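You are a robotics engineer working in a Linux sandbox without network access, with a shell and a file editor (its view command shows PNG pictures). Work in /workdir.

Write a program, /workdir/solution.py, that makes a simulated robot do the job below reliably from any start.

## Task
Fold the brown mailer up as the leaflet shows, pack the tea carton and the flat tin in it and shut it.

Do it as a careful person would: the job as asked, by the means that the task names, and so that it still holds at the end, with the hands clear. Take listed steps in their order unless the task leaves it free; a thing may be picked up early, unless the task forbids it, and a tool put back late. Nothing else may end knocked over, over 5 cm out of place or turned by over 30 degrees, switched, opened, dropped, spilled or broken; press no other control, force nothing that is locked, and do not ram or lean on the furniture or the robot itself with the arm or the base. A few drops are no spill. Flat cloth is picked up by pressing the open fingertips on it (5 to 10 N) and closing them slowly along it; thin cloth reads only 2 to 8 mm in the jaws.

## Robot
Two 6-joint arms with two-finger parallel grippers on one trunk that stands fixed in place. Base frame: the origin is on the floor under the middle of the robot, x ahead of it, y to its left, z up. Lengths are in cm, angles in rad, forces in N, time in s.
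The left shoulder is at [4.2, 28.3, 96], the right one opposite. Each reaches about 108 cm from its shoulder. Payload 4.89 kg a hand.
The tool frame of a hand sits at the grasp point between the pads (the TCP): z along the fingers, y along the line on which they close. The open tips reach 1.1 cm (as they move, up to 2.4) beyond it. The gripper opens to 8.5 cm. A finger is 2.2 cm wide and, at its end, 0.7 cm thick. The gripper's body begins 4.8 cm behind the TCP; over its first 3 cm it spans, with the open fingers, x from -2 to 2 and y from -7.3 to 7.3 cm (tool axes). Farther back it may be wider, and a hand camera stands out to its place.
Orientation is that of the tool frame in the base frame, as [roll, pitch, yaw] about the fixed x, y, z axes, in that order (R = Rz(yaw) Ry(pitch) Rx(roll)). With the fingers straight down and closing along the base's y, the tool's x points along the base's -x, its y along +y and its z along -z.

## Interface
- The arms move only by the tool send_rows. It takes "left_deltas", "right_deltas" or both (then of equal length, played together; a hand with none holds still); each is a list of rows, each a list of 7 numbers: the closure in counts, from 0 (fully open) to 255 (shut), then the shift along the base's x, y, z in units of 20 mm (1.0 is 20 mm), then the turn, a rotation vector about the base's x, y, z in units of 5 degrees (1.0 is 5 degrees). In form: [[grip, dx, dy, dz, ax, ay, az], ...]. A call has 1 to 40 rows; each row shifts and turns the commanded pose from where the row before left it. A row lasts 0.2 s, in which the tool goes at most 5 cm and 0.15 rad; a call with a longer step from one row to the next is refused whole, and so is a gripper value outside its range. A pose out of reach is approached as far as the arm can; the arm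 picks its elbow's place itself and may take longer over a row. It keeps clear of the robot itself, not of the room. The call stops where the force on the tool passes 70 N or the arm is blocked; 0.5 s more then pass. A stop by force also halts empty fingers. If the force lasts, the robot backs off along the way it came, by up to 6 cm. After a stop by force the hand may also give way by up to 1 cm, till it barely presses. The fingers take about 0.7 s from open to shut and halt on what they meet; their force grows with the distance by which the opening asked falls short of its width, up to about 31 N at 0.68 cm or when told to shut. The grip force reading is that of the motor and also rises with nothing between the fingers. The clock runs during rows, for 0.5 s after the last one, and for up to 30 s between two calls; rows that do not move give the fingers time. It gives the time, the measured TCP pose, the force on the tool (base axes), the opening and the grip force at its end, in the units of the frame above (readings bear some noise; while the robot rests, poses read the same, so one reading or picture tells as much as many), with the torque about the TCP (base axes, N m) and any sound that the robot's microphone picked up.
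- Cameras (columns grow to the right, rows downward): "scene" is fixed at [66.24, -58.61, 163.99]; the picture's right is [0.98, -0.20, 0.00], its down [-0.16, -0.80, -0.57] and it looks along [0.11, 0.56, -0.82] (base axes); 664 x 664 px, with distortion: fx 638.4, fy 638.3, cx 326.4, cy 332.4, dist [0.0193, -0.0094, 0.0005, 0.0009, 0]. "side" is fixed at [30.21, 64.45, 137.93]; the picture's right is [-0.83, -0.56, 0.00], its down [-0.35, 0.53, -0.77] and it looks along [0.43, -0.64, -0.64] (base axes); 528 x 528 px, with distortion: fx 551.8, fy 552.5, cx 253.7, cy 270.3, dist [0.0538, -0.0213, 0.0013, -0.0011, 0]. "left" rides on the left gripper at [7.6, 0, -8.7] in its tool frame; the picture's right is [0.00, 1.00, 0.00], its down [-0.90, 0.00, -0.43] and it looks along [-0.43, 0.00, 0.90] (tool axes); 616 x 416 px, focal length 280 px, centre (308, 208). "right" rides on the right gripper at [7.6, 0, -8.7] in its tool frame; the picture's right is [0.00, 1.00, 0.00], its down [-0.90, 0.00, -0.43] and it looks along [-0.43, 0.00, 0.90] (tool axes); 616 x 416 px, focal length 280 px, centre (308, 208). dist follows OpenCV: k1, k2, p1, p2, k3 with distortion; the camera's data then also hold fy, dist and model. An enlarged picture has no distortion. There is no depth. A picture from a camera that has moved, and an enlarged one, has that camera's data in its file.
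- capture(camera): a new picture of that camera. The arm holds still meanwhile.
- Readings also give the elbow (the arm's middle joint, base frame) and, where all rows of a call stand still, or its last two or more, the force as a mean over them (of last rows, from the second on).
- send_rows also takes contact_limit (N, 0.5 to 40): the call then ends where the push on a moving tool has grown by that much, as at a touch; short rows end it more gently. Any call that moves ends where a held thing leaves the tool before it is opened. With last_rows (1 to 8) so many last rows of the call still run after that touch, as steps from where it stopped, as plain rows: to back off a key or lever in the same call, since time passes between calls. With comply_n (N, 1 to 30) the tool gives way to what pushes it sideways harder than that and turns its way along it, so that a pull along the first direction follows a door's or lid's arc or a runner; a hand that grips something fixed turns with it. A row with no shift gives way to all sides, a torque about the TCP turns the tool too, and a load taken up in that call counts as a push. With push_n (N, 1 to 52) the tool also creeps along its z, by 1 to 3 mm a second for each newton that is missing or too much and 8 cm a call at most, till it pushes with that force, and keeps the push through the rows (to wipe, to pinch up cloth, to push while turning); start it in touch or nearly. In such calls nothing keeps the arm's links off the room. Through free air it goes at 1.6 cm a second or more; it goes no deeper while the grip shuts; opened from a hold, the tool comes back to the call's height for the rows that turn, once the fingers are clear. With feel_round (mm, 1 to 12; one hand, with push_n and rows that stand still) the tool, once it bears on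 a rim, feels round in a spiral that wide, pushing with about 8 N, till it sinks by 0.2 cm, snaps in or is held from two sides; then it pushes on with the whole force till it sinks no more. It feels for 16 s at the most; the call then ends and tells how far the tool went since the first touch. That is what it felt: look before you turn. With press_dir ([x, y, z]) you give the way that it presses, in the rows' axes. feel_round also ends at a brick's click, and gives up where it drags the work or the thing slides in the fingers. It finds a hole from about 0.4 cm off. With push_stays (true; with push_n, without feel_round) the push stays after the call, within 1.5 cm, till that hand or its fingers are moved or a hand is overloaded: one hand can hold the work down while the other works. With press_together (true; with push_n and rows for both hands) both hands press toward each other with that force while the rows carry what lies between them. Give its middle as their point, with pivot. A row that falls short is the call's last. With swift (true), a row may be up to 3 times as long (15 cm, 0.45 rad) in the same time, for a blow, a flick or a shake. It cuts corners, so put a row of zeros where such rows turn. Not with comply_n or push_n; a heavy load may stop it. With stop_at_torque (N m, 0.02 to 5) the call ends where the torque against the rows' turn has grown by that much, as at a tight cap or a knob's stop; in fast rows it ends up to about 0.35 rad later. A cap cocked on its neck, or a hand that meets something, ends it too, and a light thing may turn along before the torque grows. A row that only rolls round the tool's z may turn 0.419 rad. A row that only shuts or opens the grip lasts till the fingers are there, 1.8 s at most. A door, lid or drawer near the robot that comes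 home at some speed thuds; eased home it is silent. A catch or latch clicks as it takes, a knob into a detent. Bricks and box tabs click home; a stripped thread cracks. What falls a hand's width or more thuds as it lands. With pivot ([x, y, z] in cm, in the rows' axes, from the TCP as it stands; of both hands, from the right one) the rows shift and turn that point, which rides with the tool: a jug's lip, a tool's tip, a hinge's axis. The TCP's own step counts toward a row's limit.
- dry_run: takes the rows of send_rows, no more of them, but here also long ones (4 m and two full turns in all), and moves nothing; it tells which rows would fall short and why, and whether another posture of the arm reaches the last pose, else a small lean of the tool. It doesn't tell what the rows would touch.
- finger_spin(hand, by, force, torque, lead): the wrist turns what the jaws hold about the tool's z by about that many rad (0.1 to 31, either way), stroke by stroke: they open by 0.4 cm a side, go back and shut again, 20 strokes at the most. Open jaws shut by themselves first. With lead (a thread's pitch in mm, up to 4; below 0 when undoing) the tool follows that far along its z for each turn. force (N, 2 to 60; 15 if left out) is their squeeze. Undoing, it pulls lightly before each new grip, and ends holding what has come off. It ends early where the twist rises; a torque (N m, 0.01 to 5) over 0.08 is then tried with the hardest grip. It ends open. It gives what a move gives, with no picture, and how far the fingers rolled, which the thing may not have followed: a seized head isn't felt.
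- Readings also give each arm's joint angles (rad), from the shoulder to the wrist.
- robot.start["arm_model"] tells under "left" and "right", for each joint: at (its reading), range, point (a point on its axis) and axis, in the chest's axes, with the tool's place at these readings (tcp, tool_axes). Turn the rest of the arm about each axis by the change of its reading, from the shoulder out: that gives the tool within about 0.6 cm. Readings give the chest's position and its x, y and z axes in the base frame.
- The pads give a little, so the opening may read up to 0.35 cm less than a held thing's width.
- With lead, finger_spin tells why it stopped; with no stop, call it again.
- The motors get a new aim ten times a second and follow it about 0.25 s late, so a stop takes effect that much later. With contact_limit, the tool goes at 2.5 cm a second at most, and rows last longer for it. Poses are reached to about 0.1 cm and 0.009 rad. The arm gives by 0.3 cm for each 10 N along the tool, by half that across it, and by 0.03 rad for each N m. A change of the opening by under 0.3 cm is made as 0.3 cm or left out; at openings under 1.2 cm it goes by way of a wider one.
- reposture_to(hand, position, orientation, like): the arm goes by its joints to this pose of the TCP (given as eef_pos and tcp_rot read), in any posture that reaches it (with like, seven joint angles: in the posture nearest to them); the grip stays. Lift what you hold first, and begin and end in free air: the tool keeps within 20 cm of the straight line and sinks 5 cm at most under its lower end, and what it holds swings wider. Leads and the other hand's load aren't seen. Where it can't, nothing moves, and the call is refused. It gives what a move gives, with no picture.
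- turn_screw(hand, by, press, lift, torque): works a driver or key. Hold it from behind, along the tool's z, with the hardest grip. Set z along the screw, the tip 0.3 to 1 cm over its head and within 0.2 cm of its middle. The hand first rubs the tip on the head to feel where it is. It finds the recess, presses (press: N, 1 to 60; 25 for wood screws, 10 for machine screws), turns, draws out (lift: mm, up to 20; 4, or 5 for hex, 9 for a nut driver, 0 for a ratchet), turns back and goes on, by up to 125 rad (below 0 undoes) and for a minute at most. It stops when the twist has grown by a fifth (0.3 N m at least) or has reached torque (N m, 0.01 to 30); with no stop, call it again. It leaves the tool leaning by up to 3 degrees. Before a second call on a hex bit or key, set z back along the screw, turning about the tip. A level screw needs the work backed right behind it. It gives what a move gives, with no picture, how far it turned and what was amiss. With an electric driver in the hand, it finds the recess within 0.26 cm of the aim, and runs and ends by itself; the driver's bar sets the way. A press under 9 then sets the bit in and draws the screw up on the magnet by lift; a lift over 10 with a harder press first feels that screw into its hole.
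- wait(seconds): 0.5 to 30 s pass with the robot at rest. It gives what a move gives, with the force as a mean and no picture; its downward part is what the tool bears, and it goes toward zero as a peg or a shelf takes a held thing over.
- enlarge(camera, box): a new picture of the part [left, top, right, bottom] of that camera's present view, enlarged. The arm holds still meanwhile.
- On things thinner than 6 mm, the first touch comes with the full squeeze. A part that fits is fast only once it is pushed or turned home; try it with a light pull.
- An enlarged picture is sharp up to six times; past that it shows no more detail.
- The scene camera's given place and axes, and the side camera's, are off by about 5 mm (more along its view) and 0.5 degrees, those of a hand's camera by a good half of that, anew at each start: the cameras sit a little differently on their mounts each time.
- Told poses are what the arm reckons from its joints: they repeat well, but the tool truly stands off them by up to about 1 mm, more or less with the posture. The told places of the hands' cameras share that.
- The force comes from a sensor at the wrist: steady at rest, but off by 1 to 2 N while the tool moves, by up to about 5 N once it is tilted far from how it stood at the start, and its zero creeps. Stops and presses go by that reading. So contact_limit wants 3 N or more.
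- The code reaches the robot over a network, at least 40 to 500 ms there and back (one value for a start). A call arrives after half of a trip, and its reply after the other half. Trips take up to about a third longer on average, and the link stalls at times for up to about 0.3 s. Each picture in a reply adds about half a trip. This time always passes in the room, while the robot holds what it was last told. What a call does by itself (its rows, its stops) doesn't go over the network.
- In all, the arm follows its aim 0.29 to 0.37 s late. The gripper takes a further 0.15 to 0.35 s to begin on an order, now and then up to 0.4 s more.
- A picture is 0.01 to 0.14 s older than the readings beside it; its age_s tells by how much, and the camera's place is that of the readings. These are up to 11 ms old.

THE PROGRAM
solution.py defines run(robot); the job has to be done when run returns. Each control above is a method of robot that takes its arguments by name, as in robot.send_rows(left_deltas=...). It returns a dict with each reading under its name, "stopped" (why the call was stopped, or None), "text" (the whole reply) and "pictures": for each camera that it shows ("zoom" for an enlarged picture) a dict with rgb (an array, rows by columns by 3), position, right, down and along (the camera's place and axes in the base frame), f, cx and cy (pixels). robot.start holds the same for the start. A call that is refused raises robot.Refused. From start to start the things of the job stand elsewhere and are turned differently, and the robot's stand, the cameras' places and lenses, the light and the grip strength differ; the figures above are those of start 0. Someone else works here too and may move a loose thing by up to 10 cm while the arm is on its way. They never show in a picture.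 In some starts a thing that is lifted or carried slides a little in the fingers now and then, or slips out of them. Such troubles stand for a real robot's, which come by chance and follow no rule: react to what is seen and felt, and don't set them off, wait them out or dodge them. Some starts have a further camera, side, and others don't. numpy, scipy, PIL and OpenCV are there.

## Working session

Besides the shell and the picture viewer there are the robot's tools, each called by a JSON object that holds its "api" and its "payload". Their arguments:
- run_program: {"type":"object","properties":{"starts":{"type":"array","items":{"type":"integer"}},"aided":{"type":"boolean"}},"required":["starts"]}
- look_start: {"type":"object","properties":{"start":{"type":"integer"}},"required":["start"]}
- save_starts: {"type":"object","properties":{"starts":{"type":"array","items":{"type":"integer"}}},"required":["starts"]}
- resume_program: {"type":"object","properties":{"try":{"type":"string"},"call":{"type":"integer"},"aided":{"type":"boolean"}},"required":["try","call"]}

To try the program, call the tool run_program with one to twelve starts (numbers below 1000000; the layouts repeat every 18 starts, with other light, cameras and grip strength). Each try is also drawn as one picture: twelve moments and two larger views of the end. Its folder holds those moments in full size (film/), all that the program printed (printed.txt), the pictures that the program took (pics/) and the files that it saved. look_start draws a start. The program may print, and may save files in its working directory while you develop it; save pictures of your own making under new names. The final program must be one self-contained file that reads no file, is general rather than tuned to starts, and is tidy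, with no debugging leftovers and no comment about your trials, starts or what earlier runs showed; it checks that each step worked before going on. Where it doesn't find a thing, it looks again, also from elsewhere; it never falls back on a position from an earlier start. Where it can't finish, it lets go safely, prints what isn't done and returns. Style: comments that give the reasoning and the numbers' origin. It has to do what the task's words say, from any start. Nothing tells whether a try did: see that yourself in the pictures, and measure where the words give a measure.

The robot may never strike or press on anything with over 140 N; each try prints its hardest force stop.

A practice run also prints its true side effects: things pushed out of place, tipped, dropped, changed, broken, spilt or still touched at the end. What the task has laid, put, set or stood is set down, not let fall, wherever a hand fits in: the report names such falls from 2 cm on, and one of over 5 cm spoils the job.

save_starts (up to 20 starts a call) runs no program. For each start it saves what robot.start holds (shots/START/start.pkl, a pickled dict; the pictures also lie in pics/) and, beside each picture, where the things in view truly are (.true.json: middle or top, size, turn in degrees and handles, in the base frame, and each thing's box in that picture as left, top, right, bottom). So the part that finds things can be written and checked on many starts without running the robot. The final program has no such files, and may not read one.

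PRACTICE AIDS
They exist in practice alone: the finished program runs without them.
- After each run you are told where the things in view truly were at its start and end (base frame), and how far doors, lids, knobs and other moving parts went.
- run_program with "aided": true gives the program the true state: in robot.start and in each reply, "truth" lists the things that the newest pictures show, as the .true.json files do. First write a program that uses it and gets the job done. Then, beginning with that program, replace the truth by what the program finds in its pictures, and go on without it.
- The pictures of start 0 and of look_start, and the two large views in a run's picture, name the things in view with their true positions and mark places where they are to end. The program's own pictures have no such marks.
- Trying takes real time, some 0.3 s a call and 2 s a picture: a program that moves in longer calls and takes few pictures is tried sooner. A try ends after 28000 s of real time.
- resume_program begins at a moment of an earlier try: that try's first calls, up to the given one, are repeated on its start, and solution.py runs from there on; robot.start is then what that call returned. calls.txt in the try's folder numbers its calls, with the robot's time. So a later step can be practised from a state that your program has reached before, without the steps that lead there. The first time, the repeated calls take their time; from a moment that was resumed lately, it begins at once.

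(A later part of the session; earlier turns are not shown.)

```bash
cd /workdir; cat -n src/p4_job.py | sed -n 1,420p
```

```text
     1	# -------------------------------------------------------------------------------------------- job
     2	
     3	def swing(inward, angle):
     4	    """Unit vectors along a panel, crease to edge, and out of its inner face.
     5	
     6	    inward points from the edge to the crease while the panel lies flat.
     7	    """
     8	    return -inward * cos(angle) + Z * sin(angle), inward * sin(angle) + Z * cos(angle)
     9	
    10	
    11	def lid_frame(lid, flap):
    12	    """The flap's crease, direction and outer normal; the lid's angle counts from upright."""
    13	    crease = np.array([HALF_DEPTH, 0, RIM]) + LID * (Z * cos(lid) - U * sin(lid))
    14	    return crease, Z * cos(lid + flap) - U * sin(lid + flap), U * cos(lid + flap) + Z * sin(lid + flap)
    15	
    16	
    17	# Ways of holding the mailer still. Each gives the holding hand's way in and its way out. A pin
    18	# aims 1.2 below the card's top face, which the arm's give turns into about 25 N.
    19	
    20	def pin(point, R, approach, leave):
    21	    down = touching((*point, 0), R, -Z)
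    22	    return ([down.moved(d) for d in (*approach, 6 * Z, 1.2 * Z, -0.9 * Z)],
    23	            [down.moved(d) for d in leave])
    24	
    25	
    26	def pin_back_wall():
    27	    """Leant away, so that the floor can swing up past upright beside it."""
    28	    R = tool(-90, back=26, out=-32)
    29	    return pin((9.6, 1), R, [(0, -8, 16), (0, -2, 9)], [-3 * R[:, 2], -3 * R[:, 2] + (0, -6, 10)])
    30	
    31	
    32	def pin_outer_wall():
    33	    """Across the tray, on the working side's outer wall, just inside the crease to be made."""
    34	    return pin((-1.5, 12.8), tool(-90, back=-12, out=-10), [(-3, -25, 14), (-3, 0, 12)], [2 * Z, (-2, 0, 10)])
    35	
    36	
    37	def pin_floor():
    38	    return pin((-0.8, -3.6), tool(-50, out=-12), [(-1.5, 0, 11)], [2 * Z, 9 * Z, (-1, -6, 14), (-3, -16, 16)])
    39	
    40	
    41	def pin_side():
    42	    """Open fingers on the flat side wall: two points, so that the blank cannot turn."""
    43	    down = tip_at((0, -17.5, 0), tool(-90, out=-20), OPEN, PAD_HALF_WIDTH)
    44	    return [down.moved(z * Z) for z in (16, 6, 3, 1.2, -0.9)], [down.moved(z * Z) for z in (2, 16)]
    45	
    46	
    47	def pinch_front_wall():
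    48	    grip = tip_at((-HALF_DEPTH, -5.5, 4.3), tool(-90, out=-20), 3)
    49	    way = [grip.moved(-d * grip.R[:, 2]) for d in (13, 6, 3, 0)]
    50	    return way + [grip.opened(0)], [grip, grip, way[0]]
    51	
    52	
    53	def brace_back_wall():
    54	    """A fingertip behind the tray, the hand leant aside and out of the lid's way."""
    55	    brace = touching((HALF_DEPTH + SKIN, 0.6, 4.8), rot(Z, 46) @ tool(-90, out=-48), -U)
    56	    way = [brace.moved(d) for d in ((0, -20, 8), (3, -12, 4), (3, 0, 1), (0.8, 0, 0), (0, 0, 0))]
    57	    return way, way[2::-1]
    58	
    59	
    60	# Eye and camera roll for looks at the mailer. The first two are always used, the others at need.
    61	VIEWS = (((-10, 25, 33), 65), ((-18, 15, 35), 35), ((0, 28, 34), 90), ((-14, 22, 44), 60))
    62	BUMP = 10                 # force that ends a move which should meet nothing
    63	ANY = -180                # least angle of a fold that is only measured
    64	
    65	
    66	class Job:
    67	    def __init__(self, robot):
    68	        self.arms = Arms(robot)
    69	        self.eyes = Eyes(robot)
    70	        self.state = self.eyes.state
    71	        self.side = 1                             # of the working hand
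    72	        self.holds = {}                           # hand: (way of holding, its last pose, way out)
    73	        self.way_back = None                      # to where the good in hand was picked up
    74	
    75	    # ---- moving in the mailer's frame
    76	
    77	    @property
    78	    def worker(self):
    79	        return HAND[self.side]
    80	
    81	    @property
    82	    def holder(self):
    83	        return HAND[-self.side]
    84	
    85	    def near(self, part):
    86	        """The name of a panel on the working side."""
    87	        return f'{self.worker} {part}'
    88	
    89	    def frame(self, side):
    90	        """Origin and axes of the mailer's frame, mirrored for the right hand."""
    91	        s = self.state
    92	        return np.array([s['x'], s['y'], s['z']]), rot(Z, s['yaw']) * [1, side, 1]
    93	
    94	    def world(self, pose, side=None):
    95	        side = side or self.side
    96	        origin, axes = self.frame(side)
    97	        return Pose(origin + axes @ pose.p, axes @ pose.R * [1, side, 1], pose.w)
    98	
    99	    def local(self, point):
   100	        origin, axes = self.frame(self.side)
   101	        return (point - origin) @ axes
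   102	
   103	    def move(self, work=None, hold=None, **options):
   104	        paths = {hand: [self.world(p) for p in ([path] if isinstance(path, Pose) else path)]
   105	                 for hand, path in ((self.worker, work), (self.holder, hold)) if path is not None}
   106	        return self.arms.follow(paths, **options)
   107	
   108	    def move_freely(self, work=None, hold=None, speed=0.5):
   109	        """A slow move, for where the hand passes close to things."""
   110	        if not self.move(work, hold, speed=speed, contact_limit=BUMP):
   111	            raise Trouble('something is in the way')
   112	
   113	    def force(self):
   114	        return self.arms.force(self.worker) @ self.frame(self.side)[1]
   115	
   116	    def tip(self):
   117	        pose = self.arms.measured(self.worker)
   118	        return self.local(pose.p + pose.R[:, 2] * tip_reach(pose.w))
   119	
   120	    def check_pinch(self):
   121	        if self.arms.measured(self.worker).w < 0.12:              # card reads 0.3, empty jaws 0
   122	            raise Trouble('there is no card in the jaws')
   123	
   124	    def park(self, *hands):
   125	        """Beside the mailer, but not so near the shoulder that the arm is in its own way."""
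   126	        paths = {}
   127	        for s, hand in HAND.items():
   128	            if hand in hands:
   129	                place = np.array([np.clip(self.state['x'] + 4, 48, 60), 31 * s, self.state['z'] + 23])
   130	                paths[hand] = [Pose(place, tool(90 * s, out=5 * s), OPEN)]
   131	        self.arms.follow(paths, speed=4.5)
   132	
   133	    def hold(self, way):
   134	        """The holding hand takes hold, unless it has it already; then the working hand lets go."""
   135	        way_in, way_out = way()
   136	        last = self.world(way_in[-1])
   137	        had, there, _ = self.holds.get(self.holder, (None, last, None))
   138	        anew = had is not way or np.linalg.norm(there.p - last.p) > 1.2
   139	        if anew:
   140	            self.release(self.holder)
   141	            self.move(hold=way_in[:-3], speed=4)
   142	            self.move_freely(hold=way_in[-3:-1])
   143	            self.holds[self.holder] = way, last, [self.world(p) for p in way_out]
   144	            self.move(hold=way_in[-1], speed=0.7, rest=2)
   145	        self.release(self.worker)
   146	        return anew
   147	
   148	    def release(self, *hands):
   149	        for hand in hands:
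   150	            if hand in self.holds:
   151	                self.arms.follow({hand: self.holds.pop(hand)[2]}, speed=4)
   152	
   153	    def let_go(self):
   154	        """Puts back a good in hand; then both hands open a little and back away as they point."""
   155	        if self.way_back and self.has_good():
   156	            here = self.arms.aim[self.worker]
   157	            self.arms.follow({self.worker: [here.moved(Z * max(0, 13 - self.tip()[2]))]})
   158	            self.move(self.way_back[:-1])
   159	            self.move(self.way_back[-1], speed=0.3, contact_limit=4)
   160	        self.way_back = None
   161	        for hand in (self.worker, self.holder):
   162	            if hand not in self.holds:
   163	                aim = self.arms.aim[hand].opened(min(OPEN, self.arms.aim[hand].w + 1.5))
   164	                self.arms.follow({hand: [aim, aim, aim.moved(-12 * aim.R[:, 2])]}, speed=2)
   165	            self.release(hand)
   166	            self.park(hand)
   167	
   168	    # ---- looking and checking
   169	
   170	    def pictures_from(self, eye, target, camera, sides):
   171	        """The hands on these sides each take a picture, from the same place on their own side."""
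   172	        with suppress(OutOfReach):                # a picture from short of there will do
   173	            self.arms.follow({HAND[s]: [self.world(looking(eye, target, camera), s)] for s in sides}, speed=4.5)
   174	        return [self.eyes.take(HAND[s]) for s in sides]
   175	
   176	    def look(self, expected=None):
   177	        """Finds the mailer anew, and measures the folds that are expected at the given angles."""
   178	        pictures = []
   179	        for eye, camera in VIEWS:
   180	            pictures += self.pictures_from(eye, (0, 4, 3), camera, [self.side])
   181	            if len(pictures) > 1 and self.eyes.track(pictures, expected or {}):
   182	                return pictures
   183	        raise Trouble('the mailer is not to be seen as it should be')
   184	
   185	    def achieve(self, step, folds):
   186	        """Does a step until a look shows that it has worked.
   187	
   188	        folds gives, for each fold that the step makes, its usual angle and the least that will do.
   189	        """
   190	        for _ in range(3):
   191	            try:
   192	                step()
   193	            except Trouble as trouble:
   194	                print(f'{step.__name__}: {trouble}')
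   195	                self.let_go()
   196	            self.look({name: usual for name, (usual, _) in folds.items()})
   197	            wanting = [name for name, (_, least) in folds.items() if self.state[name] < least]
   198	            if not wanting:
   199	                return
   200	            print(f'{step.__name__}: the {wanting[0]} is at {self.state[wanting[0]]:.0f} degrees')
   201	        raise Trouble(f'the {wanting[0]} does not stay folded')
   202	
   203	    def mark(self, tag):
   204	        pass
   205	
   206	    def survey(self):
   207	        """Finds the flat blank, the table's height, how the hand cameras sit, and the goods."""
   208	        for x in (52, 38, 66):                    # the middle of the arms' reach first
   209	            self.state.update(x=x, y=0, yaw=0, z=75)              # a usual height for a table
   210	            if self.eyes.find_blank(self.pictures_from((0, 30, 48), (0, 15, 0), 90, HAND)):
   211	                break
   212	        else:
   213	            raise Trouble('there is no flat mailer to be seen')
   214	        probe = tip_at((0, 4, 0), tool(60))
   215	        self.move([probe.moved(0, 8, 18), probe.moved(3 * Z)], speed=4.5)
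   216	        if self.move(probe.moved(-2.5 * Z), speed=0.2, contact_limit=4):
   217	            raise Trouble('the mailer is not where it is seen')
   218	        self.mark('touch')
   219	        self.state['z'] += self.tip()[2] - 2 * SKIN
   220	        self.move(probe.moved(0, 8, 18), speed=4.5)
   221	        pictures = []
   222	        for view in (((4, 27, 36), (5, 6, 0), 115), ((-7, 19, 37), (6, 12, 0), 0), ((0, 30, 48), (0, 15, 0), 90)):
   223	            pictures += self.pictures_from(*view, HAND)
   224	            if len(pictures) > 2 and self.eyes.calibrate(pictures):
   225	                break
   226	        else:
   227	            raise Trouble('the flat mailer is not to be seen as it should be')
   228	        for good in (TEA, TIN):
   229	            self.locate(good)
   230	
   231	    def locate(self, good):
   232	        """Looks for a good where it was last seen, then all along the table beside the mailer."""
   233	        x, y = self.state['x'], self.state['y']
   234	        spots = [(x + 2, s * d) for d in (32, 20, 44) for s in (-good.hue, good.hue)]
   235	        if good in self.eyes.goods:
   236	            spots.insert(0, self.eyes.goods[good][:2])
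   237	        for spot in spots:
   238	            self.side = 1 if spot[1] > y else -1
   239	            target = self.local(np.array([*spot, self.state['z']]))
   240	            picture, = self.pictures_from(target + (0, 3, 37), target, 80, [self.side])
   241	            if good in self.eyes.find_goods(picture):
   242	                self.side = 1 if self.eyes.goods[good][1] > y else -1
   243	                return
   244	        raise Trouble(f'the {good.name} is not to be seen')
   245	
   246	    # ---- front and back walls
   247	
   248	    def pry(self, crease, inward, length, finger, top):
   249	        """Lifts a flat panel by friction on its cut edge, and leaves it creased part way up.
   250	
   251	        No finger gets under card that lies flat. Pushed toward its crease with 8 N, the edge
   252	        follows the pad instead. finger(point, angle) is the pose that puts the pad at a point.
   253	        """
   254	        def pose(angle, radius, z):
   255	            return finger(np.asarray(crease) + swing(inward, angle)[0] * radius + Z * z, angle)
   256	
   257	        self.move([pose(0, length + 0.8, 9), pose(0, length + 0.8, 3.2)], speed=4)
   258	        self.move_freely(pose(0, length + 0.8, 0.6))
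   259	        zero = self.force()
   260	        # The pad has to reach down to the table without bearing on it; the arm gives 1 cm per 30 N.
   261	        self.move(pose(0, length + 0.8, -0.2), speed=0.5, rest=2)
   262	        z = -0.2 + max(0, (self.force() - zero)[2] - 0.5) / 30
   263	        radius = length - 0.36
   264	        self.move([pose(0, length + 0.8, z), pose(0, radius, z)], speed=0.6)
   265	        for _ in range(4):
   266	            push = (zero - self.force()) @ inward
   267	            if push > 6.5:
   268	                break
   269	            radius -= min(0.4, (8 - push) * 0.05)
   270	            self.move(pose(0, radius, z), speed=0.5)
   271	        self.mark(f'pry z={z:.2f} k={length - radius:.2f}')
   272	        self.move([pose(a, radius, z) for a in steps(0, 14, 4)], speed=0.6)
   273	        self.move([pose(a, radius, z) for a in steps(14, top, 5)], speed=1.2)
   274	        self.arms.wait(2)
   275	        self.mark('top')
   276	        kept = 0.55 * (top - 14.5)                # a crease is elastic up to 14.5 degrees
   277	        self.move([pose(a, radius, z) for a in steps(top, kept, 5)] + [pose(kept, length + 1.5, z)], speed=1.5)
   278	        self.mark('set')
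   279	
   280	    def way_to_workplace(self):
   281	        """Places (x, y, yaw) on the way to one that is square to the robot and clear of the goods."""
   282	        grid = np.array([(i, j) for i in (-0.5, 0, 0.5) for j in (-0.5, 0, 0.5)])
   283	        spots = np.vstack([grid * good.size[:2] @ rot(Z, yaw)[:2, :2].T + (x, y)
   284	                           for good, (x, y, _, yaw) in self.eyes.goods.items()])
   285	
   286	        def gap(place):                           # to the strip of floor and side walls that lies flat
   287	            d = np.abs((spots - place[:2]) @ rot(Z, place[2])[:2, :2]) - (5.6, 22.3)
   288	            return np.min(np.linalg.norm(np.maximum(d, 0), axis=1) + np.minimum(d.max(1), 0))
   289	
   290	        start = np.array([self.state[k] for k in PLACE])
   291	        c, s = cos(start[2]), abs(sin(start[2]))
   292	        # There is table at least as far forward as the blank lay, and the leaflet stands behind.
   293	        front = start[0] - max(11.8 * c + 11.3 * s, 5 * c + 22 * s)
   294	        places = [np.array([x, y, 0]) for x in np.arange(front + 10, start[0] + 9.1) for y in range(-10, 11)]
   295	        end = max(places, key=lambda q: min(gap(q), 5) - 0.12 * abs(q[0] - 52) - 0.1 * abs(q[1]))
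   296	        t = np.linspace(0, 1, 13)[1:, None]
   297	        ways = [start + (end - start) * t ** np.array(e)
   298	                for e in ((1, 1, 1), (1, 0.5, 2), (0.5, 0.5, 2), (2, 0.5, 2), (2, 0.5, 1), (2, 1, 0.5))]
   299	        return max(ways, key=lambda way: min(2, *map(gap, way)))
   300	
   301	    def crease_walls(self):
   302	        """Creases the front and back walls part way and slides the blank square to the robot.
   303	
   304	        The back wall is pinned and the floor swung up about their crease. The front wall is pinched
   305	        up there and kept upright while the floor comes down again, which creases it too.
   306	        """
   307	        crease, length = np.array([HALF_DEPTH, 3, SKIN]), 2 * HALF_DEPTH + WALL
   308	        for _ in range(3):                        # until it is pinned, someone may still move it
   309	            if not self.hold(pin_back_wall):
   310	                break
   311	            self.look()
   312	        R = tool(90, back=-8)
   313	        self.pry(crease - SKIN * Z, U, length,
   314	                 lambda p, a: tip_at(p + Z * PAD_THICKNESS * sin(8), R, 5, 0, -np.sign(R[0, 1]) * 2.5), 42)
   315	        out = ramp(self.state['x'], [60, 70], [0, 20])            # leaning gains reach far out
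   316	
   317	        def lift(angle, radius=length - 0.25):    # the front finger under the edge, the other above
   318	            w = ramp(angle, [20, 75], [OPEN, 2.5])
   319	            R = tool(90, back=ramp(angle, [15, 35, 70, 88], [-10, -15, -15, 0]))
   320	            R = rot(R[:, 1] * np.sign(R[0, 1]), -ramp(angle, [30, 88], [0, out])) @ R
   321	            along, inner = swing(U, angle)
   322	            point = crease + along * radius - inner * SKIN + R[:, 2] * ramp(angle, [8, 14], [1.8, 2.5])
   323	            return tip_at(point, R, w, 0, -np.sign(R[0, 1]) * w / 2)
   324	
   325	        def pinch(floor, wall, w=0, above=0):     # both angles count from the table
   326	            R = tool(90, back=wall - 90, out=out)
   327	            edge = crease + swing(U, floor)[0] * 2 * HALF_DEPTH + swing(U, wall)[0] * (WALL + above)
   328	            return Pose(edge, R, w)
   329	
   330	        clear = lift(15, length + 1.25)
   331	        self.move([clear.moved(2 * Z), clear, lift(15)], speed=1.5)
   332	        self.move([lift(a) for a in steps(15, 88, 5)], speed=1.5)
   333	        self.move(pinch(88, 90, 2.5), speed=1)
   334	        self.move(pinch(88, 90), rest=3)
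   335	        self.mark('pinch')
   336	        self.check_pinch()
   337	        self.move([pinch(a, max(90, a - 6)) for a in steps(90, 98, 4)], speed=1)
   338	        self.arms.wait(4)                         # a crease keeps more of a fold that is held
   339	        self.move([pinch(a, 90) for a in steps(98, 50, 5)], speed=1.2)
   340	        self.release(self.holder)
   341	        self.park(self.holder)
   342	        self.move([pinch(a, 90) for a in steps(50, 0, 5)], speed=1.2)
   343	        self.mark('down')
   344	        self.check_pinch()
   345	        way = []
   346	        for place in self.way_to_workplace():
   347	            self.state.update(zip(PLACE, place))
   348	            way.append(self.world(pinch(0, 90)))
   349	        self.arms.follow({self.worker: way}, speed=1.5)
   350	        self.check_pinch()
   351	        self.move([pinch(0, a) for a in steps(90, 112, 4)], speed=1)
   352	        self.hold(pin_side)
   353	        self.move([pinch(0, a) for a in steps(112, 75, 4)], speed=1)
   354	        self.move(pinch(0, 75, 3), rest=2)
   355	        self.move(pinch(0, 75, 3, above=6))
   356	        self.mark('free')
   357	
   358	    def overfold(self, pose, angle):
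   359	        """Pushes a wall on to 146 degrees, from where it springs back to square.
   360	
   361	        Its flat ears meet the blank there and resist with some 20 N, so the hand lags its aim.
   362	        """
   363	        grid = np.arange(angle, 165, 0.25)
   364	        path, goal = np.array([pose(a).p for a in grid]), 150
   365	        for _ in range(6):
   366	            self.move([pose(a) for a in steps(angle, goal, 3)], speed=0.5)
   367	            angle = goal
   368	            reached = grid[np.linalg.norm(path - self.local(self.arms.measured(self.worker).p), axis=1).argmin()]
   369	            if reached > 145.3 or angle >= 164 or np.linalg.norm(self.force()) > 30:
   370	                break
   371	            goal = min(164, angle + max(1.5, 1.5 * (146 - reached)))
   372	        self.mark(f'top {angle:.0f} {reached:.1f}')
   373	        self.arms.wait(8)
   374	        return angle
   375	
   376	    def fold_front_wall(self):
   377	        def pose(angle):
   378	            along, inner = swing(U, angle)
   379	            radius = ramp(angle, [60, 90, 125, 162], [4.6, 5.7, 5.7, 5.0])
   380	            point = np.array([-HALF_DEPTH, 2.8, SKIN]) + along * radius - inner * SKIN
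   381	            return tip_at(point, tool(), 0, -PAD_HALF_WIDTH)
   382	
   383	        start = min(41, self.state['front wall'] - 18)
   384	        self.hold(pin_side)
   385	        self.move([pose(start).moved(12 * Z), pose(start)], speed=4)
   386	        self.move([pose(a) for a in steps(start, 120, 7)], speed=1)
   387	        top = self.overfold(pose, 120)
   388	        self.move([pose(a) for a in steps(top, 65, 8)] + [pose(65).moved(10 * Z)], speed=2)
   389	        self.mark('set')
   390	
   391	    def fold_back_wall(self):
   392	        """Hooks the lid's far edge to raise it, then slides down behind it to fold the wall itself."""
   393	        crease = np.array([HALF_DEPTH, 0, SKIN])
   394	        start = min(self.state['back wall'], 48) - 8
   395	        far = ramp(self.state['x'], [56, 64], [0, 12])            # leaning gains reach far out
   396	
   397	        def hook(angle):
   398	            R = tool(back=ramp(angle, [50, 80], [-far, 0]), out=ramp(angle, [50, 80], [20, 0]))
   399	            along, inner = swing(-U, angle)
   400	            edge = crease + V * ramp(angle, [60, 90], [4, 0]) + along * (WALL + LID + FLAP) - inner * SKIN
   401	            return tip_at(edge + R[:, 2] * ramp(angle, [start, start + 12, 80], [0.5, 2.2, 2.5]), R, 0, PAD_HALF_WIDTH)
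   402	
   403	        def push(angle, radius):
   404	            along, inner = swing(-U, angle)
   405	            R = tool(back=ramp(radius, [10, 20], [20, 0]))
   406	            return tip_at(crease + along * radius - inner * SKIN, R, 0, PAD_HALF_WIDTH)
   407	
   408	        self.hold(pin_side)
   409	        self.move([hook(start).moved(-8, 14, 5), hook(start).moved(-2, 6, 4.5), hook(start)], speed=4)
   410	        self.mark('hook')
   411	        self.move([hook(a) for a in steps(start, 62, 3)], speed=1.2)
   412	        self.move([hook(a) for a in steps(62, 90, 5)] + [push(a, 20) for a in steps(95, 138, 5)]
   413	                  + [push(ramp(r, [6, 12, 20], [127, 131, 138]), r) for r in steps(20, 5.7, 2)], speed=2)
   414	        self.overfold(lambda a: push(a, ramp(a, [127, 162], [5.7, 5])), 127)
   415	        self.move([push(127, 5.7)] + [push(ramp(r, [6, 12, 20], [127, 125, 120]), r) for r in steps(6, 20, 3)]
   416	                  + [push(a, 20) for a in steps(120, 72, 8)] + [push(72, 20).moved(20 * V)])
   417	        self.mark('set')
   418	
   419	    def raise_walls(self):
   420	        def with_ears(end):                       # pressed on the blank, they bend outward
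```

```bash
cd /workdir; cat -n src/p4_job.py | sed -n '421,$p'; cat src/shim_log.py src/shim_run.py
```

```text
   421	            return {f'{end} wall': (89, 80), **{f'{hand} {end} ear': (-17, ANY) for hand in HAND.values()}}
   422	
   423	        self.side = 1 if self.state['yaw'] < 0 else -1            # the hand that the front edge faces
   424	        self.achieve(self.crease_walls, {'front wall': (63, 40), 'back wall': (45, 30)})
   425	        self.achieve(self.fold_front_wall, with_ears('front'))
   426	        self.side *= -1
   427	        self.achieve(self.fold_back_wall, {**with_ears('back'), 'front wall': (88, ANY)})
   428	
   429	    # ---- ears and side walls
   430	
   431	    def fold_ear(self, end, angle):
   432	        """Folds in the back (end 1) or front (-1) ear from the angle at which it stands."""
   433	        up, inner = swing(-end * U, 88)
   434	        crease = np.array([end * HALF_DEPTH, EAR_CREASE, SKIN]) + up * 1.7
   435	
   436	        def pose(angle):
   437	            along, normal = V * cos(angle) + inner * sin(angle), inner * cos(angle) - V * sin(angle)
   438	            if end > 0:                           # leant far out, to pass under the lid's wing
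   439	                R = tool(back=ramp(angle, [20, 100], [6, -10]), out=50)
   440	            else:
   441	                R = tool(back=ramp(angle, [0, 60], [-10, 0]), out=ramp(angle, [0, 100], [20, 35]))
   442	            return touching(crease + along * 3.6 - normal * SKIN, R, normal)
   443	
   444	        start = np.clip(angle - 30, -85, -50)
   445	        self.move([pose(start).moved(d) for d in ((2 * end, 9, 12), (2 * end, 4, 3), (1.8 * end, 0, 0.3))], speed=4)
   446	        self.move([pose(start)] + [pose(a) for a in steps(start, 152, 10)], speed=1.1)
   447	        self.mark('ear')
   448	        self.arms.wait(3)
   449	        self.move([pose(a) for a in steps(152, 65, 10)] + [pose(65).moved(0, 3, 2), pose(65).moved(0, 10, 10)])
   450	        self.mark('set')
   451	
   452	    def right_wall(self, end, angle):
   453	        """Folding its ears in pushes a wall out by some degrees; this pushes it back."""
   454	        def pose(angle):
   455	            along, normal = swing(-end * U, angle)
   456	            point = np.array([end * HALF_DEPTH, 8.2, SKIN]) + along * 3.5 - normal * SKIN
   457	            return touching(point, tool(back=12 * end, out=50 if end > 0 else 20), -end * U)
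   458	
   459	        way = [pose(60).moved(0, 10, 10), pose(60).moved(0, 6, 2), pose(60)]
   460	        self.move(way + [pose(82)])
   461	        self.move(pose(ramp(angle, [78, 84], [98, 94])), speed=0.4, rest=2)
   462	        self.move([pose(78)] + way[::-1])
   463	        self.mark('right')
   464	
   465	    def fold_ears(self):
   466	        self.hold(pin_side)
   467	        for end, name in ((1, 'back'), (-1, 'front')):
   468	            if self.state[self.near(f'{name} ear')] < 72:
   469	                self.fold_ear(end, self.state[self.near(f'{name} ear')])
   470	            if self.state[f'{self.holder} {name} ear'] > 45:
   471	                self.right_wall(end, self.state[f'{name} wall'])
   472	
   473	    def turn_ears_in(self):
   474	        for wall in ((86, ANY), (89, 82)):
   475	            self.achieve(self.fold_ears, {'front wall': wall, 'back wall': wall,
   476	                                          self.near('front ear'): (86, 72), self.near('back ear'): (86, 72)})
   477	            self.side *= -1
   478	
   479	    def crease_side(self):
   480	        """Creases the inner wall up from the outer one, so that a finger gets under it."""
   481	        self.move(tip_at((0, 27, 16), tool(90)), speed=4.5)
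   482	        self.hold(pin_outer_wall)
   483	        self.pry((0, HALF_WIDTH + WALL + 0.13, 0), -V, 6.5,
   484	                 lambda p, a: tip_at(p, tool(90, out=ramp(a, [3, 15], [0, 33])), 0, -PAD_HALF_WIDTH), 70)
   485	        self.hold(pin_floor)
   486	        self.move(tip_at((0, 27, 12), tool(90, out=28)), speed=4.5)
   487	
   488	    def roll_side(self):
   489	        """Raises the outer wall and rolls the inner wall over the ears until its tabs lock.
   490	
   491	        The inner finger leads the inner wall; the outer one comes to back the outer wall. Angles of
   492	        the wall top and the inner wall count from the outer wall.
   493	        """
   494	        crease = np.array([-0.5, HALF_WIDTH, SKIN])
   495	        outer0, top0, inner0 = np.array([self.state[self.near(part)] for part in SIDE_PARTS])
   496	        inner0 += top0
   497	
   498	        def spot(outer, top, inner, radius):      # on the inner wall
   499	            along, normal = swing(-V, outer + inner)
   500	            bend = crease + swing(-V, outer)[0] * WALL + swing(-V, outer + top)[0] * WALL_TOP
   501	            return bend + along * radius - normal * SKIN
   502	
   503	        def backing(outer, height, out, w):
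   504	            along, normal = swing(-V, outer)
   505	            return tip_at(crease + along * height - normal * SKIN, tool(out=out), w, 0, w / 2)
   506	
   507	        def lift(outer):                          # it takes some 28 degrees of spring to raise it
   508	            inner, w = inner0 + ramp(outer, [0, 15, 80], [10, 27, 34]), ramp(outer, [25, 55], [0, 5.5])
   509	            point = spot(outer, top0 + (inner - inner0) / 2, inner, ramp(outer, [4, 20], [5.0, 4.4]))
   510	            return tip_at(point, tool(out=ramp(outer, [5, 30], [28, 40])), w, 0, -w / 2 - PAD_THICKNESS)
   511	
   512	        def astride(outer, inner, radius):
   513	            height = ramp(inner, [52, 62, 100, 130, 160], [5.9, 5.4, 4.7, 3.6, 1.45])
   514	            along, normal = swing(-V, outer)
   515	            span = (crease + along * height - normal * SKIN
   516	                    - spot(outer, ramp(inner, [52, 85, 112, 132], [10, 48, 78, 97]), inner, radius))
   517	            return backing(outer, height, np.degrees(np.arctan2(-span[2], span[1])), np.linalg.norm(span))
   518	
   519	        def squeeze(w, z):
   520	            return tip_at((-0.5, HALF_WIDTH + 0.11, z), tool(), w, 0, w / 2)
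   521	
   522	        self.hold(pin_floor)
   523	        if outer0 < 25:
   524	            R = tool(out=28)
   525	            under = tip_at(spot(outer0, top0, inner0, INNER_WALL) + R[:, 2] * 1.7, R, 0, 0, -1.35)
   526	            self.move([under.moved(0, 5, 12), under.moved(0, 2, 7), under.moved(0, 1.5, 0), under])
   527	            self.mark('under')
   528	            self.move([lift(a) for a in steps(outer0, 75, 6)], speed=1.2)
   529	        else:                                     # it stands part way up from a try before
   530	            way = [backing(a, 5.2, 48, 7) for a in steps(min(outer0, 80) - 22, 78, 8)]
   531	            self.move([way[0].moved(0, 6, 10), way[0].moved(0, 3, 3)])
   532	            self.move(way, speed=1.2)
   533	        self.move([astride(a, 62, 4.2) for a in (83, 87, 91)], speed=0.6)
   534	        # Of two creases side by side the one that gave first would take the whole fold. Wiping
   535	        # outward from them gives the outer one, which has to wrap the ears, the longer lever.
   536	        self.move([astride(91, 52, r) for r in steps(4.2, 1.2, 0.5)]
   537	                  + [astride(91, a, ramp(a, [52, 85, 112, 132, 160], [1.2, 1.4, 1.8, 2.5, 5])) for a in steps(52, 160, 4)],
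   538	                  speed=0.5)
   539	        self.mark('160')
   540	        # With a slack hold the tray centres itself between the jaws. They rise a little as they
   541	        # shut, since a downward pull would jam the tabs on the floor short of their slots.
   542	        self.move(hold=pin_floor()[0][-1].moved(Z))
   543	        widths = steps(astride(91, 160, 5).w, 1.3, 0.4)
   544	        for w, z in zip(widths, np.linspace(1.6, 1.9, len(widths) + 1)[1:]):
   545	            self.move(squeeze(w, z), rest=1)
   546	        self.move(squeeze(1, 1.9).opened(0), rest=3)
   547	        self.mark('shut')
   548	        self.move([squeeze(1, z).opened(0) for z in (1.3, 1.3, 1.3, 1.6)], speed=0.3)
   549	        self.move(squeeze(1, 1.6).opened(3), rest=3)
   550	        self.move([squeeze(1, 10).opened(3), tip_at((0, 8.65, 9.5), tool())], rest=2)
   551	        self.mark('free')
   552	        # A press on the wall's top clicks the tabs home, and at some 20 N flattens the top.
   553	        self.move(tip_at((0, 8.65, 6.9), tool()), speed=1)
   554	        self.move(tip_at((0, 8.65, 5.6), tool()), speed=0.15, rest=2)
   555	        self.mark('seat')
   556	        self.move([tip_at((0, 8.65, 10), tool()), tip_at((-3, 14, 18), tool())])
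   557	        self.release(self.holder)
   558	
   559	    def lock_sides(self):
   560	        for _ in HAND:
   561	            self.side *= -1
   562	            self.achieve(self.crease_side, {self.near('wall top'): (25, 10), self.near('inner wall'): (10, ANY)})
   563	            self.arms.heard = ''
   564	            for _ in range(2):                    # it can stand with its tabs short of their slots
   565	                if 'click' not in self.arms.heard:
   566	                    self.achieve(self.roll_side, {self.near(part): (90, 90) for part in SIDE_PARTS})
   567	
   568	    # ---- packing
   569	
   570	    def has_good(self):
   571	        """The tea is held with 5 to 8 N and the tin with about 20; empty jaws at rest read 0."""
   572	        return self.arms.reading[self.worker + '_finger_force'] > 2 and self.arms.measured(self.worker).w > 4
   573	
   574	    def carry(self, path, **options):
   575	        self.move(path, **options)
   576	        if not self.has_good():
   577	            raise Trouble('the jaws are empty')
   578	
   579	    def fetch(self, good, offset, lean, camera):
   580	        """Picks a good up across its width and brings it beside the tray, the camera at an angle.
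   581	
   582	        It is held offset from its middle toward the camera, with the wrist leant that way.
   583	        """
   584	        _, width, height = good.size
   585	        wide, shut = width + 2.4, width - 0.35    # the pads give 0.35, so this is a light hold
   586	
   587	        def headings():                           # camera angles that lie along the good
   588	            yaw = self.side * (self.state['yaw'] - self.eyes.goods[good][3])
   589	            return yaw % 180 + np.array([-180, 0])
   590	
   591	        def pose(angle, z, w):
   592	            middle, R = self.local(self.eyes.goods[good][:3]), tool(angle)
   593	            return tip_at(middle + R[:, 0] * offset + Z * (height - 1.3 + z), R @ rot(V, -lean), width).opened(w)
   594	
   595	        def way_in(angle):                        # turning in steps keeps the wrist off its limit
   596	            return [pose(a, 14, wide) for a in steps(80, angle, 60)] + [pose(angle, 7, wide), pose(angle, 0, wide)]
   597	
   598	        for angle in sorted(headings(), key=lambda a: abs(a - 50)):
   599	            if self.arms.can_follow({self.worker: [self.world(p) for p in way_in(angle)]}):
   600	                break
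   601	        else:
   602	            raise Trouble(f'the {good.name} is out of reach')
   603	        self.move(way_in(angle)[:-1], speed=4.5)
   604	        if good not in self.eyes.find_goods(self.eyes.take(self.worker)):
   605	            raise Trouble(f'the {good.name} has been moved')
   606	        angle += (headings()[0] - angle + 90) % 180 - 90
   607	        self.move([pose(angle, 7, wide), pose(angle, 3, wide)])
   608	        touched = not self.move(pose(angle, 0, wide), speed=0.3, contact_limit=5)
   609	        there = find_good(self.eyes.take(self.worker), good, self.state['z'], held=True)
   610	        self.mark(f'down {there is not None and np.round(there - self.eyes.goods[good], 1)}')
   611	        if touched or there is None or np.linalg.norm((there - self.eyes.goods[good])[:2]) > 1.2:
   612	            raise Trouble(f'the {good.name} has been moved')
   613	        self.move(pose(angle, 0, width + 0.4), rest=1)
   614	        self.carry(pose(angle, 0, shut), rest=3)
   615	        self.mark('grip')
   616	        # It is carried low, so that it has not far to fall if it slips.
   617	        way = [pose(angle, 0, shut), pose(angle, 3, shut)] + [pose(a, 3.5, shut) for a in steps(angle, camera, 60)]
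   618	        beside = tip_at((-3, 23, 4.3), tool(camera), width).opened(shut)
   619	        self.way_back = [beside.moved(9 * Z), beside] + way[::-1]
   620	        self.move(way[1], speed=1.5)
   621	        self.carry(way[2:] + [beside])
   622	        self.mark('high')
   623	
   624	    def lay_tea(self):
   625	        """Lays the tea along the tray, where the flap and wings pass it.
   626	
   627	        The finger links meet the walls before the tips are as low as the tea. So it is held near one
   628	        end and aslant, and let go when the other end is on the floor.
   629	        """
   630	        width = TEA.size[1]
   631	
   632	        def pose(u, z, w=width - 0.35):
   633	            return tip_at((u, 3.6, z), tool(90, back=-3), width).opened(w)
   634	
   635	        self.hold(pinch_front_wall)
   636	        self.fetch(TEA, 3.2, 17, 90)
   637	        self.carry([pose(-3, 12).moved(15 * V), pose(-1.5, 11.5)])
   638	        self.mark('over')
   639	        self.move_freely([pose(-1, 7), pose(0, 5)])
   640	        self.move(pose(0.15, 3.5), speed=0.5)
   641	        self.mark('low')
   642	        self.move(pose(0.15, 3.5, width + 0.3), rest=3)
   643	        self.move([pose(u, z, width + 0.3) for u, z in ((0, 5), (-1, 7), (-2, 11))], speed=1.5)
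   644	        self.mark('out')
   645	        self.move(pose(-5, 18, width + 0.3).moved(5 * V))
   646	
   647	    def lay_tin(self):
   648	        """Sets the tin on the tea, with the jaws along the tray, where they have room."""
   649	        width, u = TIN.size[1], 0.4               # off the middle, to leave room for the flap
   650	
   651	        def pose(z, w=width - 0.35):
   652	            return tip_at((u, -0.3, z), tool(back=-4), width).opened(w)
   653	
   654	        self.fetch(TIN, 0, 4, 0)
   655	        self.carry([pose(10).moved(-3, 18, 0), pose(10).moved(-3, 6, 0), pose(10).moved(-U)])
   656	        self.mark('over')
   657	        seen = find_good(self.eyes.take(self.worker), TIN, self.state['z'] + 9.3, held=True)
   658	        if seen is not None:                      # it may have slid in the fingers
   659	            u -= np.clip(self.local(seen[:3])[0] - self.tip()[0], -2, 0.8)
   660	        self.mark(f'u={u:.2f}')
   661	        self.move_freely([pose(8), pose(4.6)])
   662	        self.move(pose(2.4), speed=0.2, contact_limit=4)
   663	        self.mark('low')
   664	        self.arms.follow({self.worker: [self.arms.aim[self.worker].opened(width + 1.2)]}, rest=2)
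   665	        self.move([pose(8, width + 1.2), pose(13, width + 1.2).moved(-2 * U), pose(18, width + 1.2).moved(-5, 8, 0)])
   666	        self.mark('out')
   667	
   668	    def pack(self, good, lay):
   669	        for _ in range(5):
   670	            self.park(self.worker)
   671	            self.release(self.holder)
   672	            self.locate(good)
   673	            try:
   674	                lay()
   675	            except Trouble as trouble:
   676	                print(f'{lay.__name__}: {trouble}')
   677	                self.let_go()
   678	            self.way_back = None
   679	            if self.eyes.is_packed(self.look(), good):
   680	                return
   681	        raise Trouble(f'the {good.name} does not get into the mailer')
   682	
   683	    # ---- shutting
   684	
   685	    def fold_wing(self):
   686	        """Turns a wing in and squeezes it against the lid, which alone would just give way."""
   687	        crease = np.array([HALF_DEPTH, WING_CREASE, RIM + 5.6])
   688	        R = tool(90, out=48)
   689	
   690	        def pose(angle, slack=0):
   691	            along, normal = V * cos(angle) - U * sin(angle), -U * cos(angle) - V * sin(angle)
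   692	            pad = PAD_THICKNESS * (angle < 90)    # up to square it is the pad's back that pushes
   693	            point = (crease + along * (3.6 + pad) - normal * SKIN
   694	                     + U * (pad - ramp(angle, [0, 20, 60, 90], [0, 0.8, 0.5, 0])))
   695	            behind = HALF_DEPTH + SKIN + slack + ramp(angle, [0, 40, 95, 115], [0, 1.2, 1.2, 0])
   696	            w = max(0, behind - point[0])
   697	            return tip_at(point, R, w, -PAD_HALF_WIDTH, -np.sign(R[0, 1]) * w / 2)
   698	
   699	        self.hold(pinch_front_wall)
   700	        self.move([pose(0).moved(d) for d in ((-4, 14, 6), (3, 8, 3), (3, 0, 0))], speed=4)
   701	        self.move([pose(a) for a in steps(0, 88, 11)], speed=1.2)
   702	        self.move([pose(a) for a in steps(88, 130, 11)], speed=1)
   703	        self.move([pose(a) for a in steps(130, 160, 9)], speed=0.6, rest=1)
   704	        self.mark('wing')
   705	        self.arms.wait(3)
   706	        off = pose(91, 0.6)
   707	        self.move([pose(a, 0.6) for a in steps(160, 91, 12)] + [off.moved(0, 4, 1), off.moved(0, 9, 5)])
   708	        self.mark('set')
   709	
   710	    def crease_flap(self):
   711	        """Pinches the flap and creases it part way, keeping the lid under it upright."""
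   712	        def pose(lid, flap, w=0, above=0):
   713	            crease, along, _ = lid_frame(lid, flap)
   714	            R = tool(90, back=-lid - flap, out=30)
   715	            return Pose(crease + V * 3 + along * 3 - R[:, 2] * (tip_reach(0.3) + above), R, w)
   716	
   717	        lid, flap = self.state['back wall'] - 90 + self.state['lid'], self.state['flap']
   718	        self.hold(pinch_front_wall)
   719	        self.move([pose(lid, flap, 5, 6).moved(10 * V), pose(lid, flap, 5, 6), pose(lid, flap, 5)], speed=4)
   720	        self.move(pose(lid, flap), rest=2)
   721	        self.mark('pinch')
   722	        self.check_pinch()
   723	        self.move([pose(ramp(a, [0, 40], [0, -3]), a) for a in steps(flap, 72, 6)], speed=1)
   724	        self.arms.wait(2)
   725	        self.move([pose(ramp(a, [38, 72], [0, -3]), a) for a in steps(72, 38, 6)], speed=1.5)
   726	        self.move(pose(0, 38, 3), rest=2)
   727	        self.move(pose(0, 38, 3, 6))
   728	        self.mark('set')
   729	
   730	    def tuck_flap(self):
   731	        """Closes the lid with one finger while the other keeps the flap turned in.
   732	
   733	        The flap only clears the front wall's rim if it is folded by more than 105 degrees then.
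   734	        """
   735	        lid0 = np.clip(self.state['lid'], 0, 70)
   736	        start = min(lid0 + self.state['flap'], 160)
   737	
   738	        def astride(front, rear):
   739	            span = rear - front
   740	            R = tool(90, back=-np.degrees(np.arctan2(span[2], span[0])), out=10)
   741	            return tip_at((front + rear) / 2 + Z * PAD_HALF_WIDTH * sin(10), R, np.linalg.norm(span))
   742	
   743	        def on_lid(lid, inset):
   744	            crease, along, outer = lid_frame(lid, 0)
   745	            return crease - along * inset + outer * SKIN
   746	
   747	        def tuck(total):                          # the flap's angle from upright
   748	            lid = max(lid0, ramp(total, [38, 89, 160, 183], [0, 15, 47, 70]))
   749	            crease, along, outer = lid_frame(lid, total - lid)
   750	            pad = PAD_THICKNESS * (total < 90)
   751	            front = (crease + along * (3.3 + pad) + outer * SKIN + U * pad
   752	                     + (U * sin(lid) - Z * cos(lid)) * ramp(total, [60, 120], [0, 0.3]))
   753	            rear, share = on_lid(lid, ramp(total, [135, 183], [2.8, 3.8])), ramp(total, [105, 140], [0, 1])
   754	            return astride(front, (1 - share) * (front + U * 5.8) + share * rear)
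   755	
   756	        def press(lid):
   757	            return astride(on_lid(lid, 3.8) - U * 5.8, on_lid(lid, 3.8))
   758	
   759	        self.hold(brace_back_wall)
   760	        self.move([tuck(start).moved(d) for d in ((-2, 4, 5), 4 * Z, Z)])
   761	        self.move([tuck(a) for a in steps(start, 162, 5)], speed=0.8)
   762	        self.mark('162')
   763	        self.move([tuck(a) for a in steps(162, 181, 4)], speed=0.8)
   764	        self.mark('181')
   765	        self.move(press(70), speed=0.8)
   766	        self.move([press(a) for a in steps(70, 88, 4)], speed=0.6)
   767	        self.move([press(a) for a in steps(88, 96, 2)], speed=0.3, rest=3)
   768	        self.mark('96')
   769	        self.move(press(90).moved(8 * Z), speed=2)
   770	        self.release(self.holder)
   771	
   772	    def shut(self):
   773	        for self.side in (self.side, -self.side):
   774	            self.achieve(self.fold_wing, {self.near('wing'): (96, 85)})
   775	        self.achieve(self.crease_flap, {'flap': (38, 22)})
   776	        self.achieve(self.tuck_flap, {'lid': (91, 84), 'flap': (89, 75)})
   777	        self.park(*HAND.values())
   778	
   779	
   780	def run(robot):
   781	    job = Job(robot)
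   782	    stages = [('find the things', job.survey),
   783	              ('raise the front and back walls', job.raise_walls),
   784	              ('turn the ears in', job.turn_ears_in),
   785	              ('roll and lock the side walls', job.lock_sides),
   786	              ('pack the tea carton', lambda: job.pack(TEA, job.lay_tea)),
   787	              ('pack the flat tin', lambda: job.pack(TIN, job.lay_tin)),
   788	              ('shut the lid', job.shut)]
   789	    for done, (_, stage) in enumerate(stages):
   790	        try:
   791	            stage()
   792	        except (Trouble, robot.Refused) as trouble:
   793	            print(f'Giving up: {trouble}. Not done:', ', '.join(name for name, _ in stages[done:]))
   794	            with suppress(Trouble, robot.Refused):
   795	                job.let_go()
   796	            return
   797	    print('The mailer is folded, packed and shut.')
# ---- development shim: logging against truth
import pickle, time as _time
TN={'floor':None,'flap':'tuck flap','left wing':'left lid wing','right wing':'right lid wing'}
class Dev:
    truth={}; now={}; n=0; sim=False; noise=0; rng=np.random.default_rng(0); extra=True; tray=0
    @classmethod
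    def log(c,*a):
        if c.sim: __import__('builtins').print(*a)
        else:
            with open('log.txt','a') as f: __import__('builtins').print(*a,file=f)
    @classmethod
    def note(c,r):
        if r.get('truth'): c.now={t['name'].replace('brown mailer ',''):t for t in r['truth']}; c.truth.update(c.now)
        if r.get('heard'): c.log('   HEARD',r['heard'])
        if r.get('stopped'): c.log('   STOP',r['stopped'][:90])
    @classmethod
    def pose(c):
        T=c.truth; m=T['brown mailer']; a=m['yaw']+90
        if 'left outer wall' in c.now and 'right outer wall' in c.now:
            d=np.array(T['left outer wall']['pivot'])-T['right outer wall']['pivot']; a2=np.degrees(np.arctan2(-d[0],d[1])); a=(a+2*a2)/3 if abs(a-a2)<2 else a2
        return dict(x=m['centre'][0],y=m['centre'][1],z=74.,yaw=a)
    @classmethod
    def angles(c,T=None):
        T=T or c.truth; return {n:T[TN.get(n,n)]['now'] for n in PANELS if TN.get(n,n) in T}
def print(*a):
    Dev.log('>>',*a)
    if not Dev.sim: __import__('builtins').print(*a)
_note=Arms.note
def note(self,r): Dev.note(r); _note(self,r)
Arms.note=note
sh=lambda n:''.join(w[0] for w in n.split()).upper()
def mark(s,tag):
    f=lambda a:'('+' '.join('%.1f'%x for x in a)+')'; o,A=s.frame(s.side); m=s.arms.measured(s.worker); tip=(m.p+m.R[:,2]*tip_reach(m.w)-o)@A
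    t=f"{s.arms.reading['clock']:.0f} {s.worker[0]} {tag}: tip{f(tip)} w{m.w:.2f} F{f(s.force())} H{np.linalg.norm(s.arms.force(s.holder)):.0f}"
    if tag.startswith('LOOK'): t=f"{s.arms.reading['clock']:.0f} {s.worker[0]} {tag}: at{f([s.state[k] for k in ('x','y','z','yaw')])} "+' '.join(f'{sh(n).lower()}={s.state[n]:.0f}' for n in PANELS if abs(s.state[n])>1.5 and s.state[n]!=90)
    if 'brown mailer' in Dev.truth:
        p=Dev.pose(); d=(np.array([p['x'],p['y'],o[2]])-o)@A; t+=f" box{f([d[0],d[1],p['yaw']-s.state['yaw'],Dev.truth['brown mailer']['tilt']])} "
        t+=' '.join(f'{sh(n)}={a:.0f}' for n,a in Dev.angles(Dev.now).items() if abs(a)>1.5 and abs(a-90)>1.5)
    if tag.split()[0] in('grip','lifted','high','over','low','out','down'):
        t+=' ff%.0f'%s.arms.reading[s.worker+'_finger_force']
        for n in('tea carton','flat tin'):
            if n in Dev.now:
                g=Dev.now[n]; near=np.linalg.norm(g['centre']-m.p)<7
                t+=' '+n[:3]+f([*((g['centre']-o)@A),(g['yaw']+45)%90-45,g['tilt']])+('in'+f((g['centre']-m.p)@m.R) if near else '')
    Dev.log(t)
    if Dev.sim: s.arms.robot.shot(tag)
Job.mark=mark
_look=Job.look
def look(s,e=None):
    t=_time.process_time()
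    try: p=_look(s,e)
    except Trouble: s.mark('LOOK failed %.2f'%getattr(s.eyes,'share',0)); raise
    s.mark('LOOK n%d %.2f %.0fs'%(len(p),getattr(s.eyes,'share',0),_time.process_time()-t)); return p
Job.look=look
_ai=Arms.__init__
def ai(s,r): _ai(s,r); Dev.arms=s
Arms.__init__=ai
_take=Eyes.take
def take(s,hand):
    import traceback
    r=s.robot.capture(camera=hand); Dev.note(r); s.arms=Dev.arms
    where=[f.name for f in traceback.extract_stack() if hasattr(Job,f.name)]
    pickle.dump(dict(picture=r['pictures'][hand],hand=hand,pose=tuple(s.arms.measured(hand)),other=tuple(s.arms.measured('left' if hand=='right' else 'right')),truth=dict(Dev.truth),now=list(Dev.now),state=dict(s.state),mounts={k:v.copy() for k,v in s.mounts.items()},goods={g.name:v for g,v in s.goods.items()},where=where,clock=s.arms.reading['clock']),open('look%02d.pkl'%Dev.n,'wb')); Dev.n+=1
    return Picture(r['pictures'][hand],s.mounts[hand])
Eyes.take=take
_fg=Eyes.find_goods
def fg(s,p):
    f=_fg(s,p)
    for g,q in f.items():
        t=Dev.truth.get(g.name); Dev.log('   good',g.name,np.round(q,1),'' if not t else 'err %s'%np.round([*(q[:2]-t['centre'][:2]),(q[3]-t['yaw']+90)%180-90],1))
    if not f: Dev.log('   no good')
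    return f
Eyes.find_goods=fg
_cal=Eyes.calibrate
def cal(s,p):
    r=_cal(s,p); Dev.log('   calibrate',r,{k:round(s.state[k],2) for k in('x','y','z','yaw')},{k:np.round(v,2).tolist() for k,v in s.mounts.items()}); return r
Eyes.calibrate=cal
_run=run
def run(robot):
    import traceback
    Dev.note(robot.start)
    try: _run(robot)
    except Exception: Dev.log(traceback.format_exc()); raise
```

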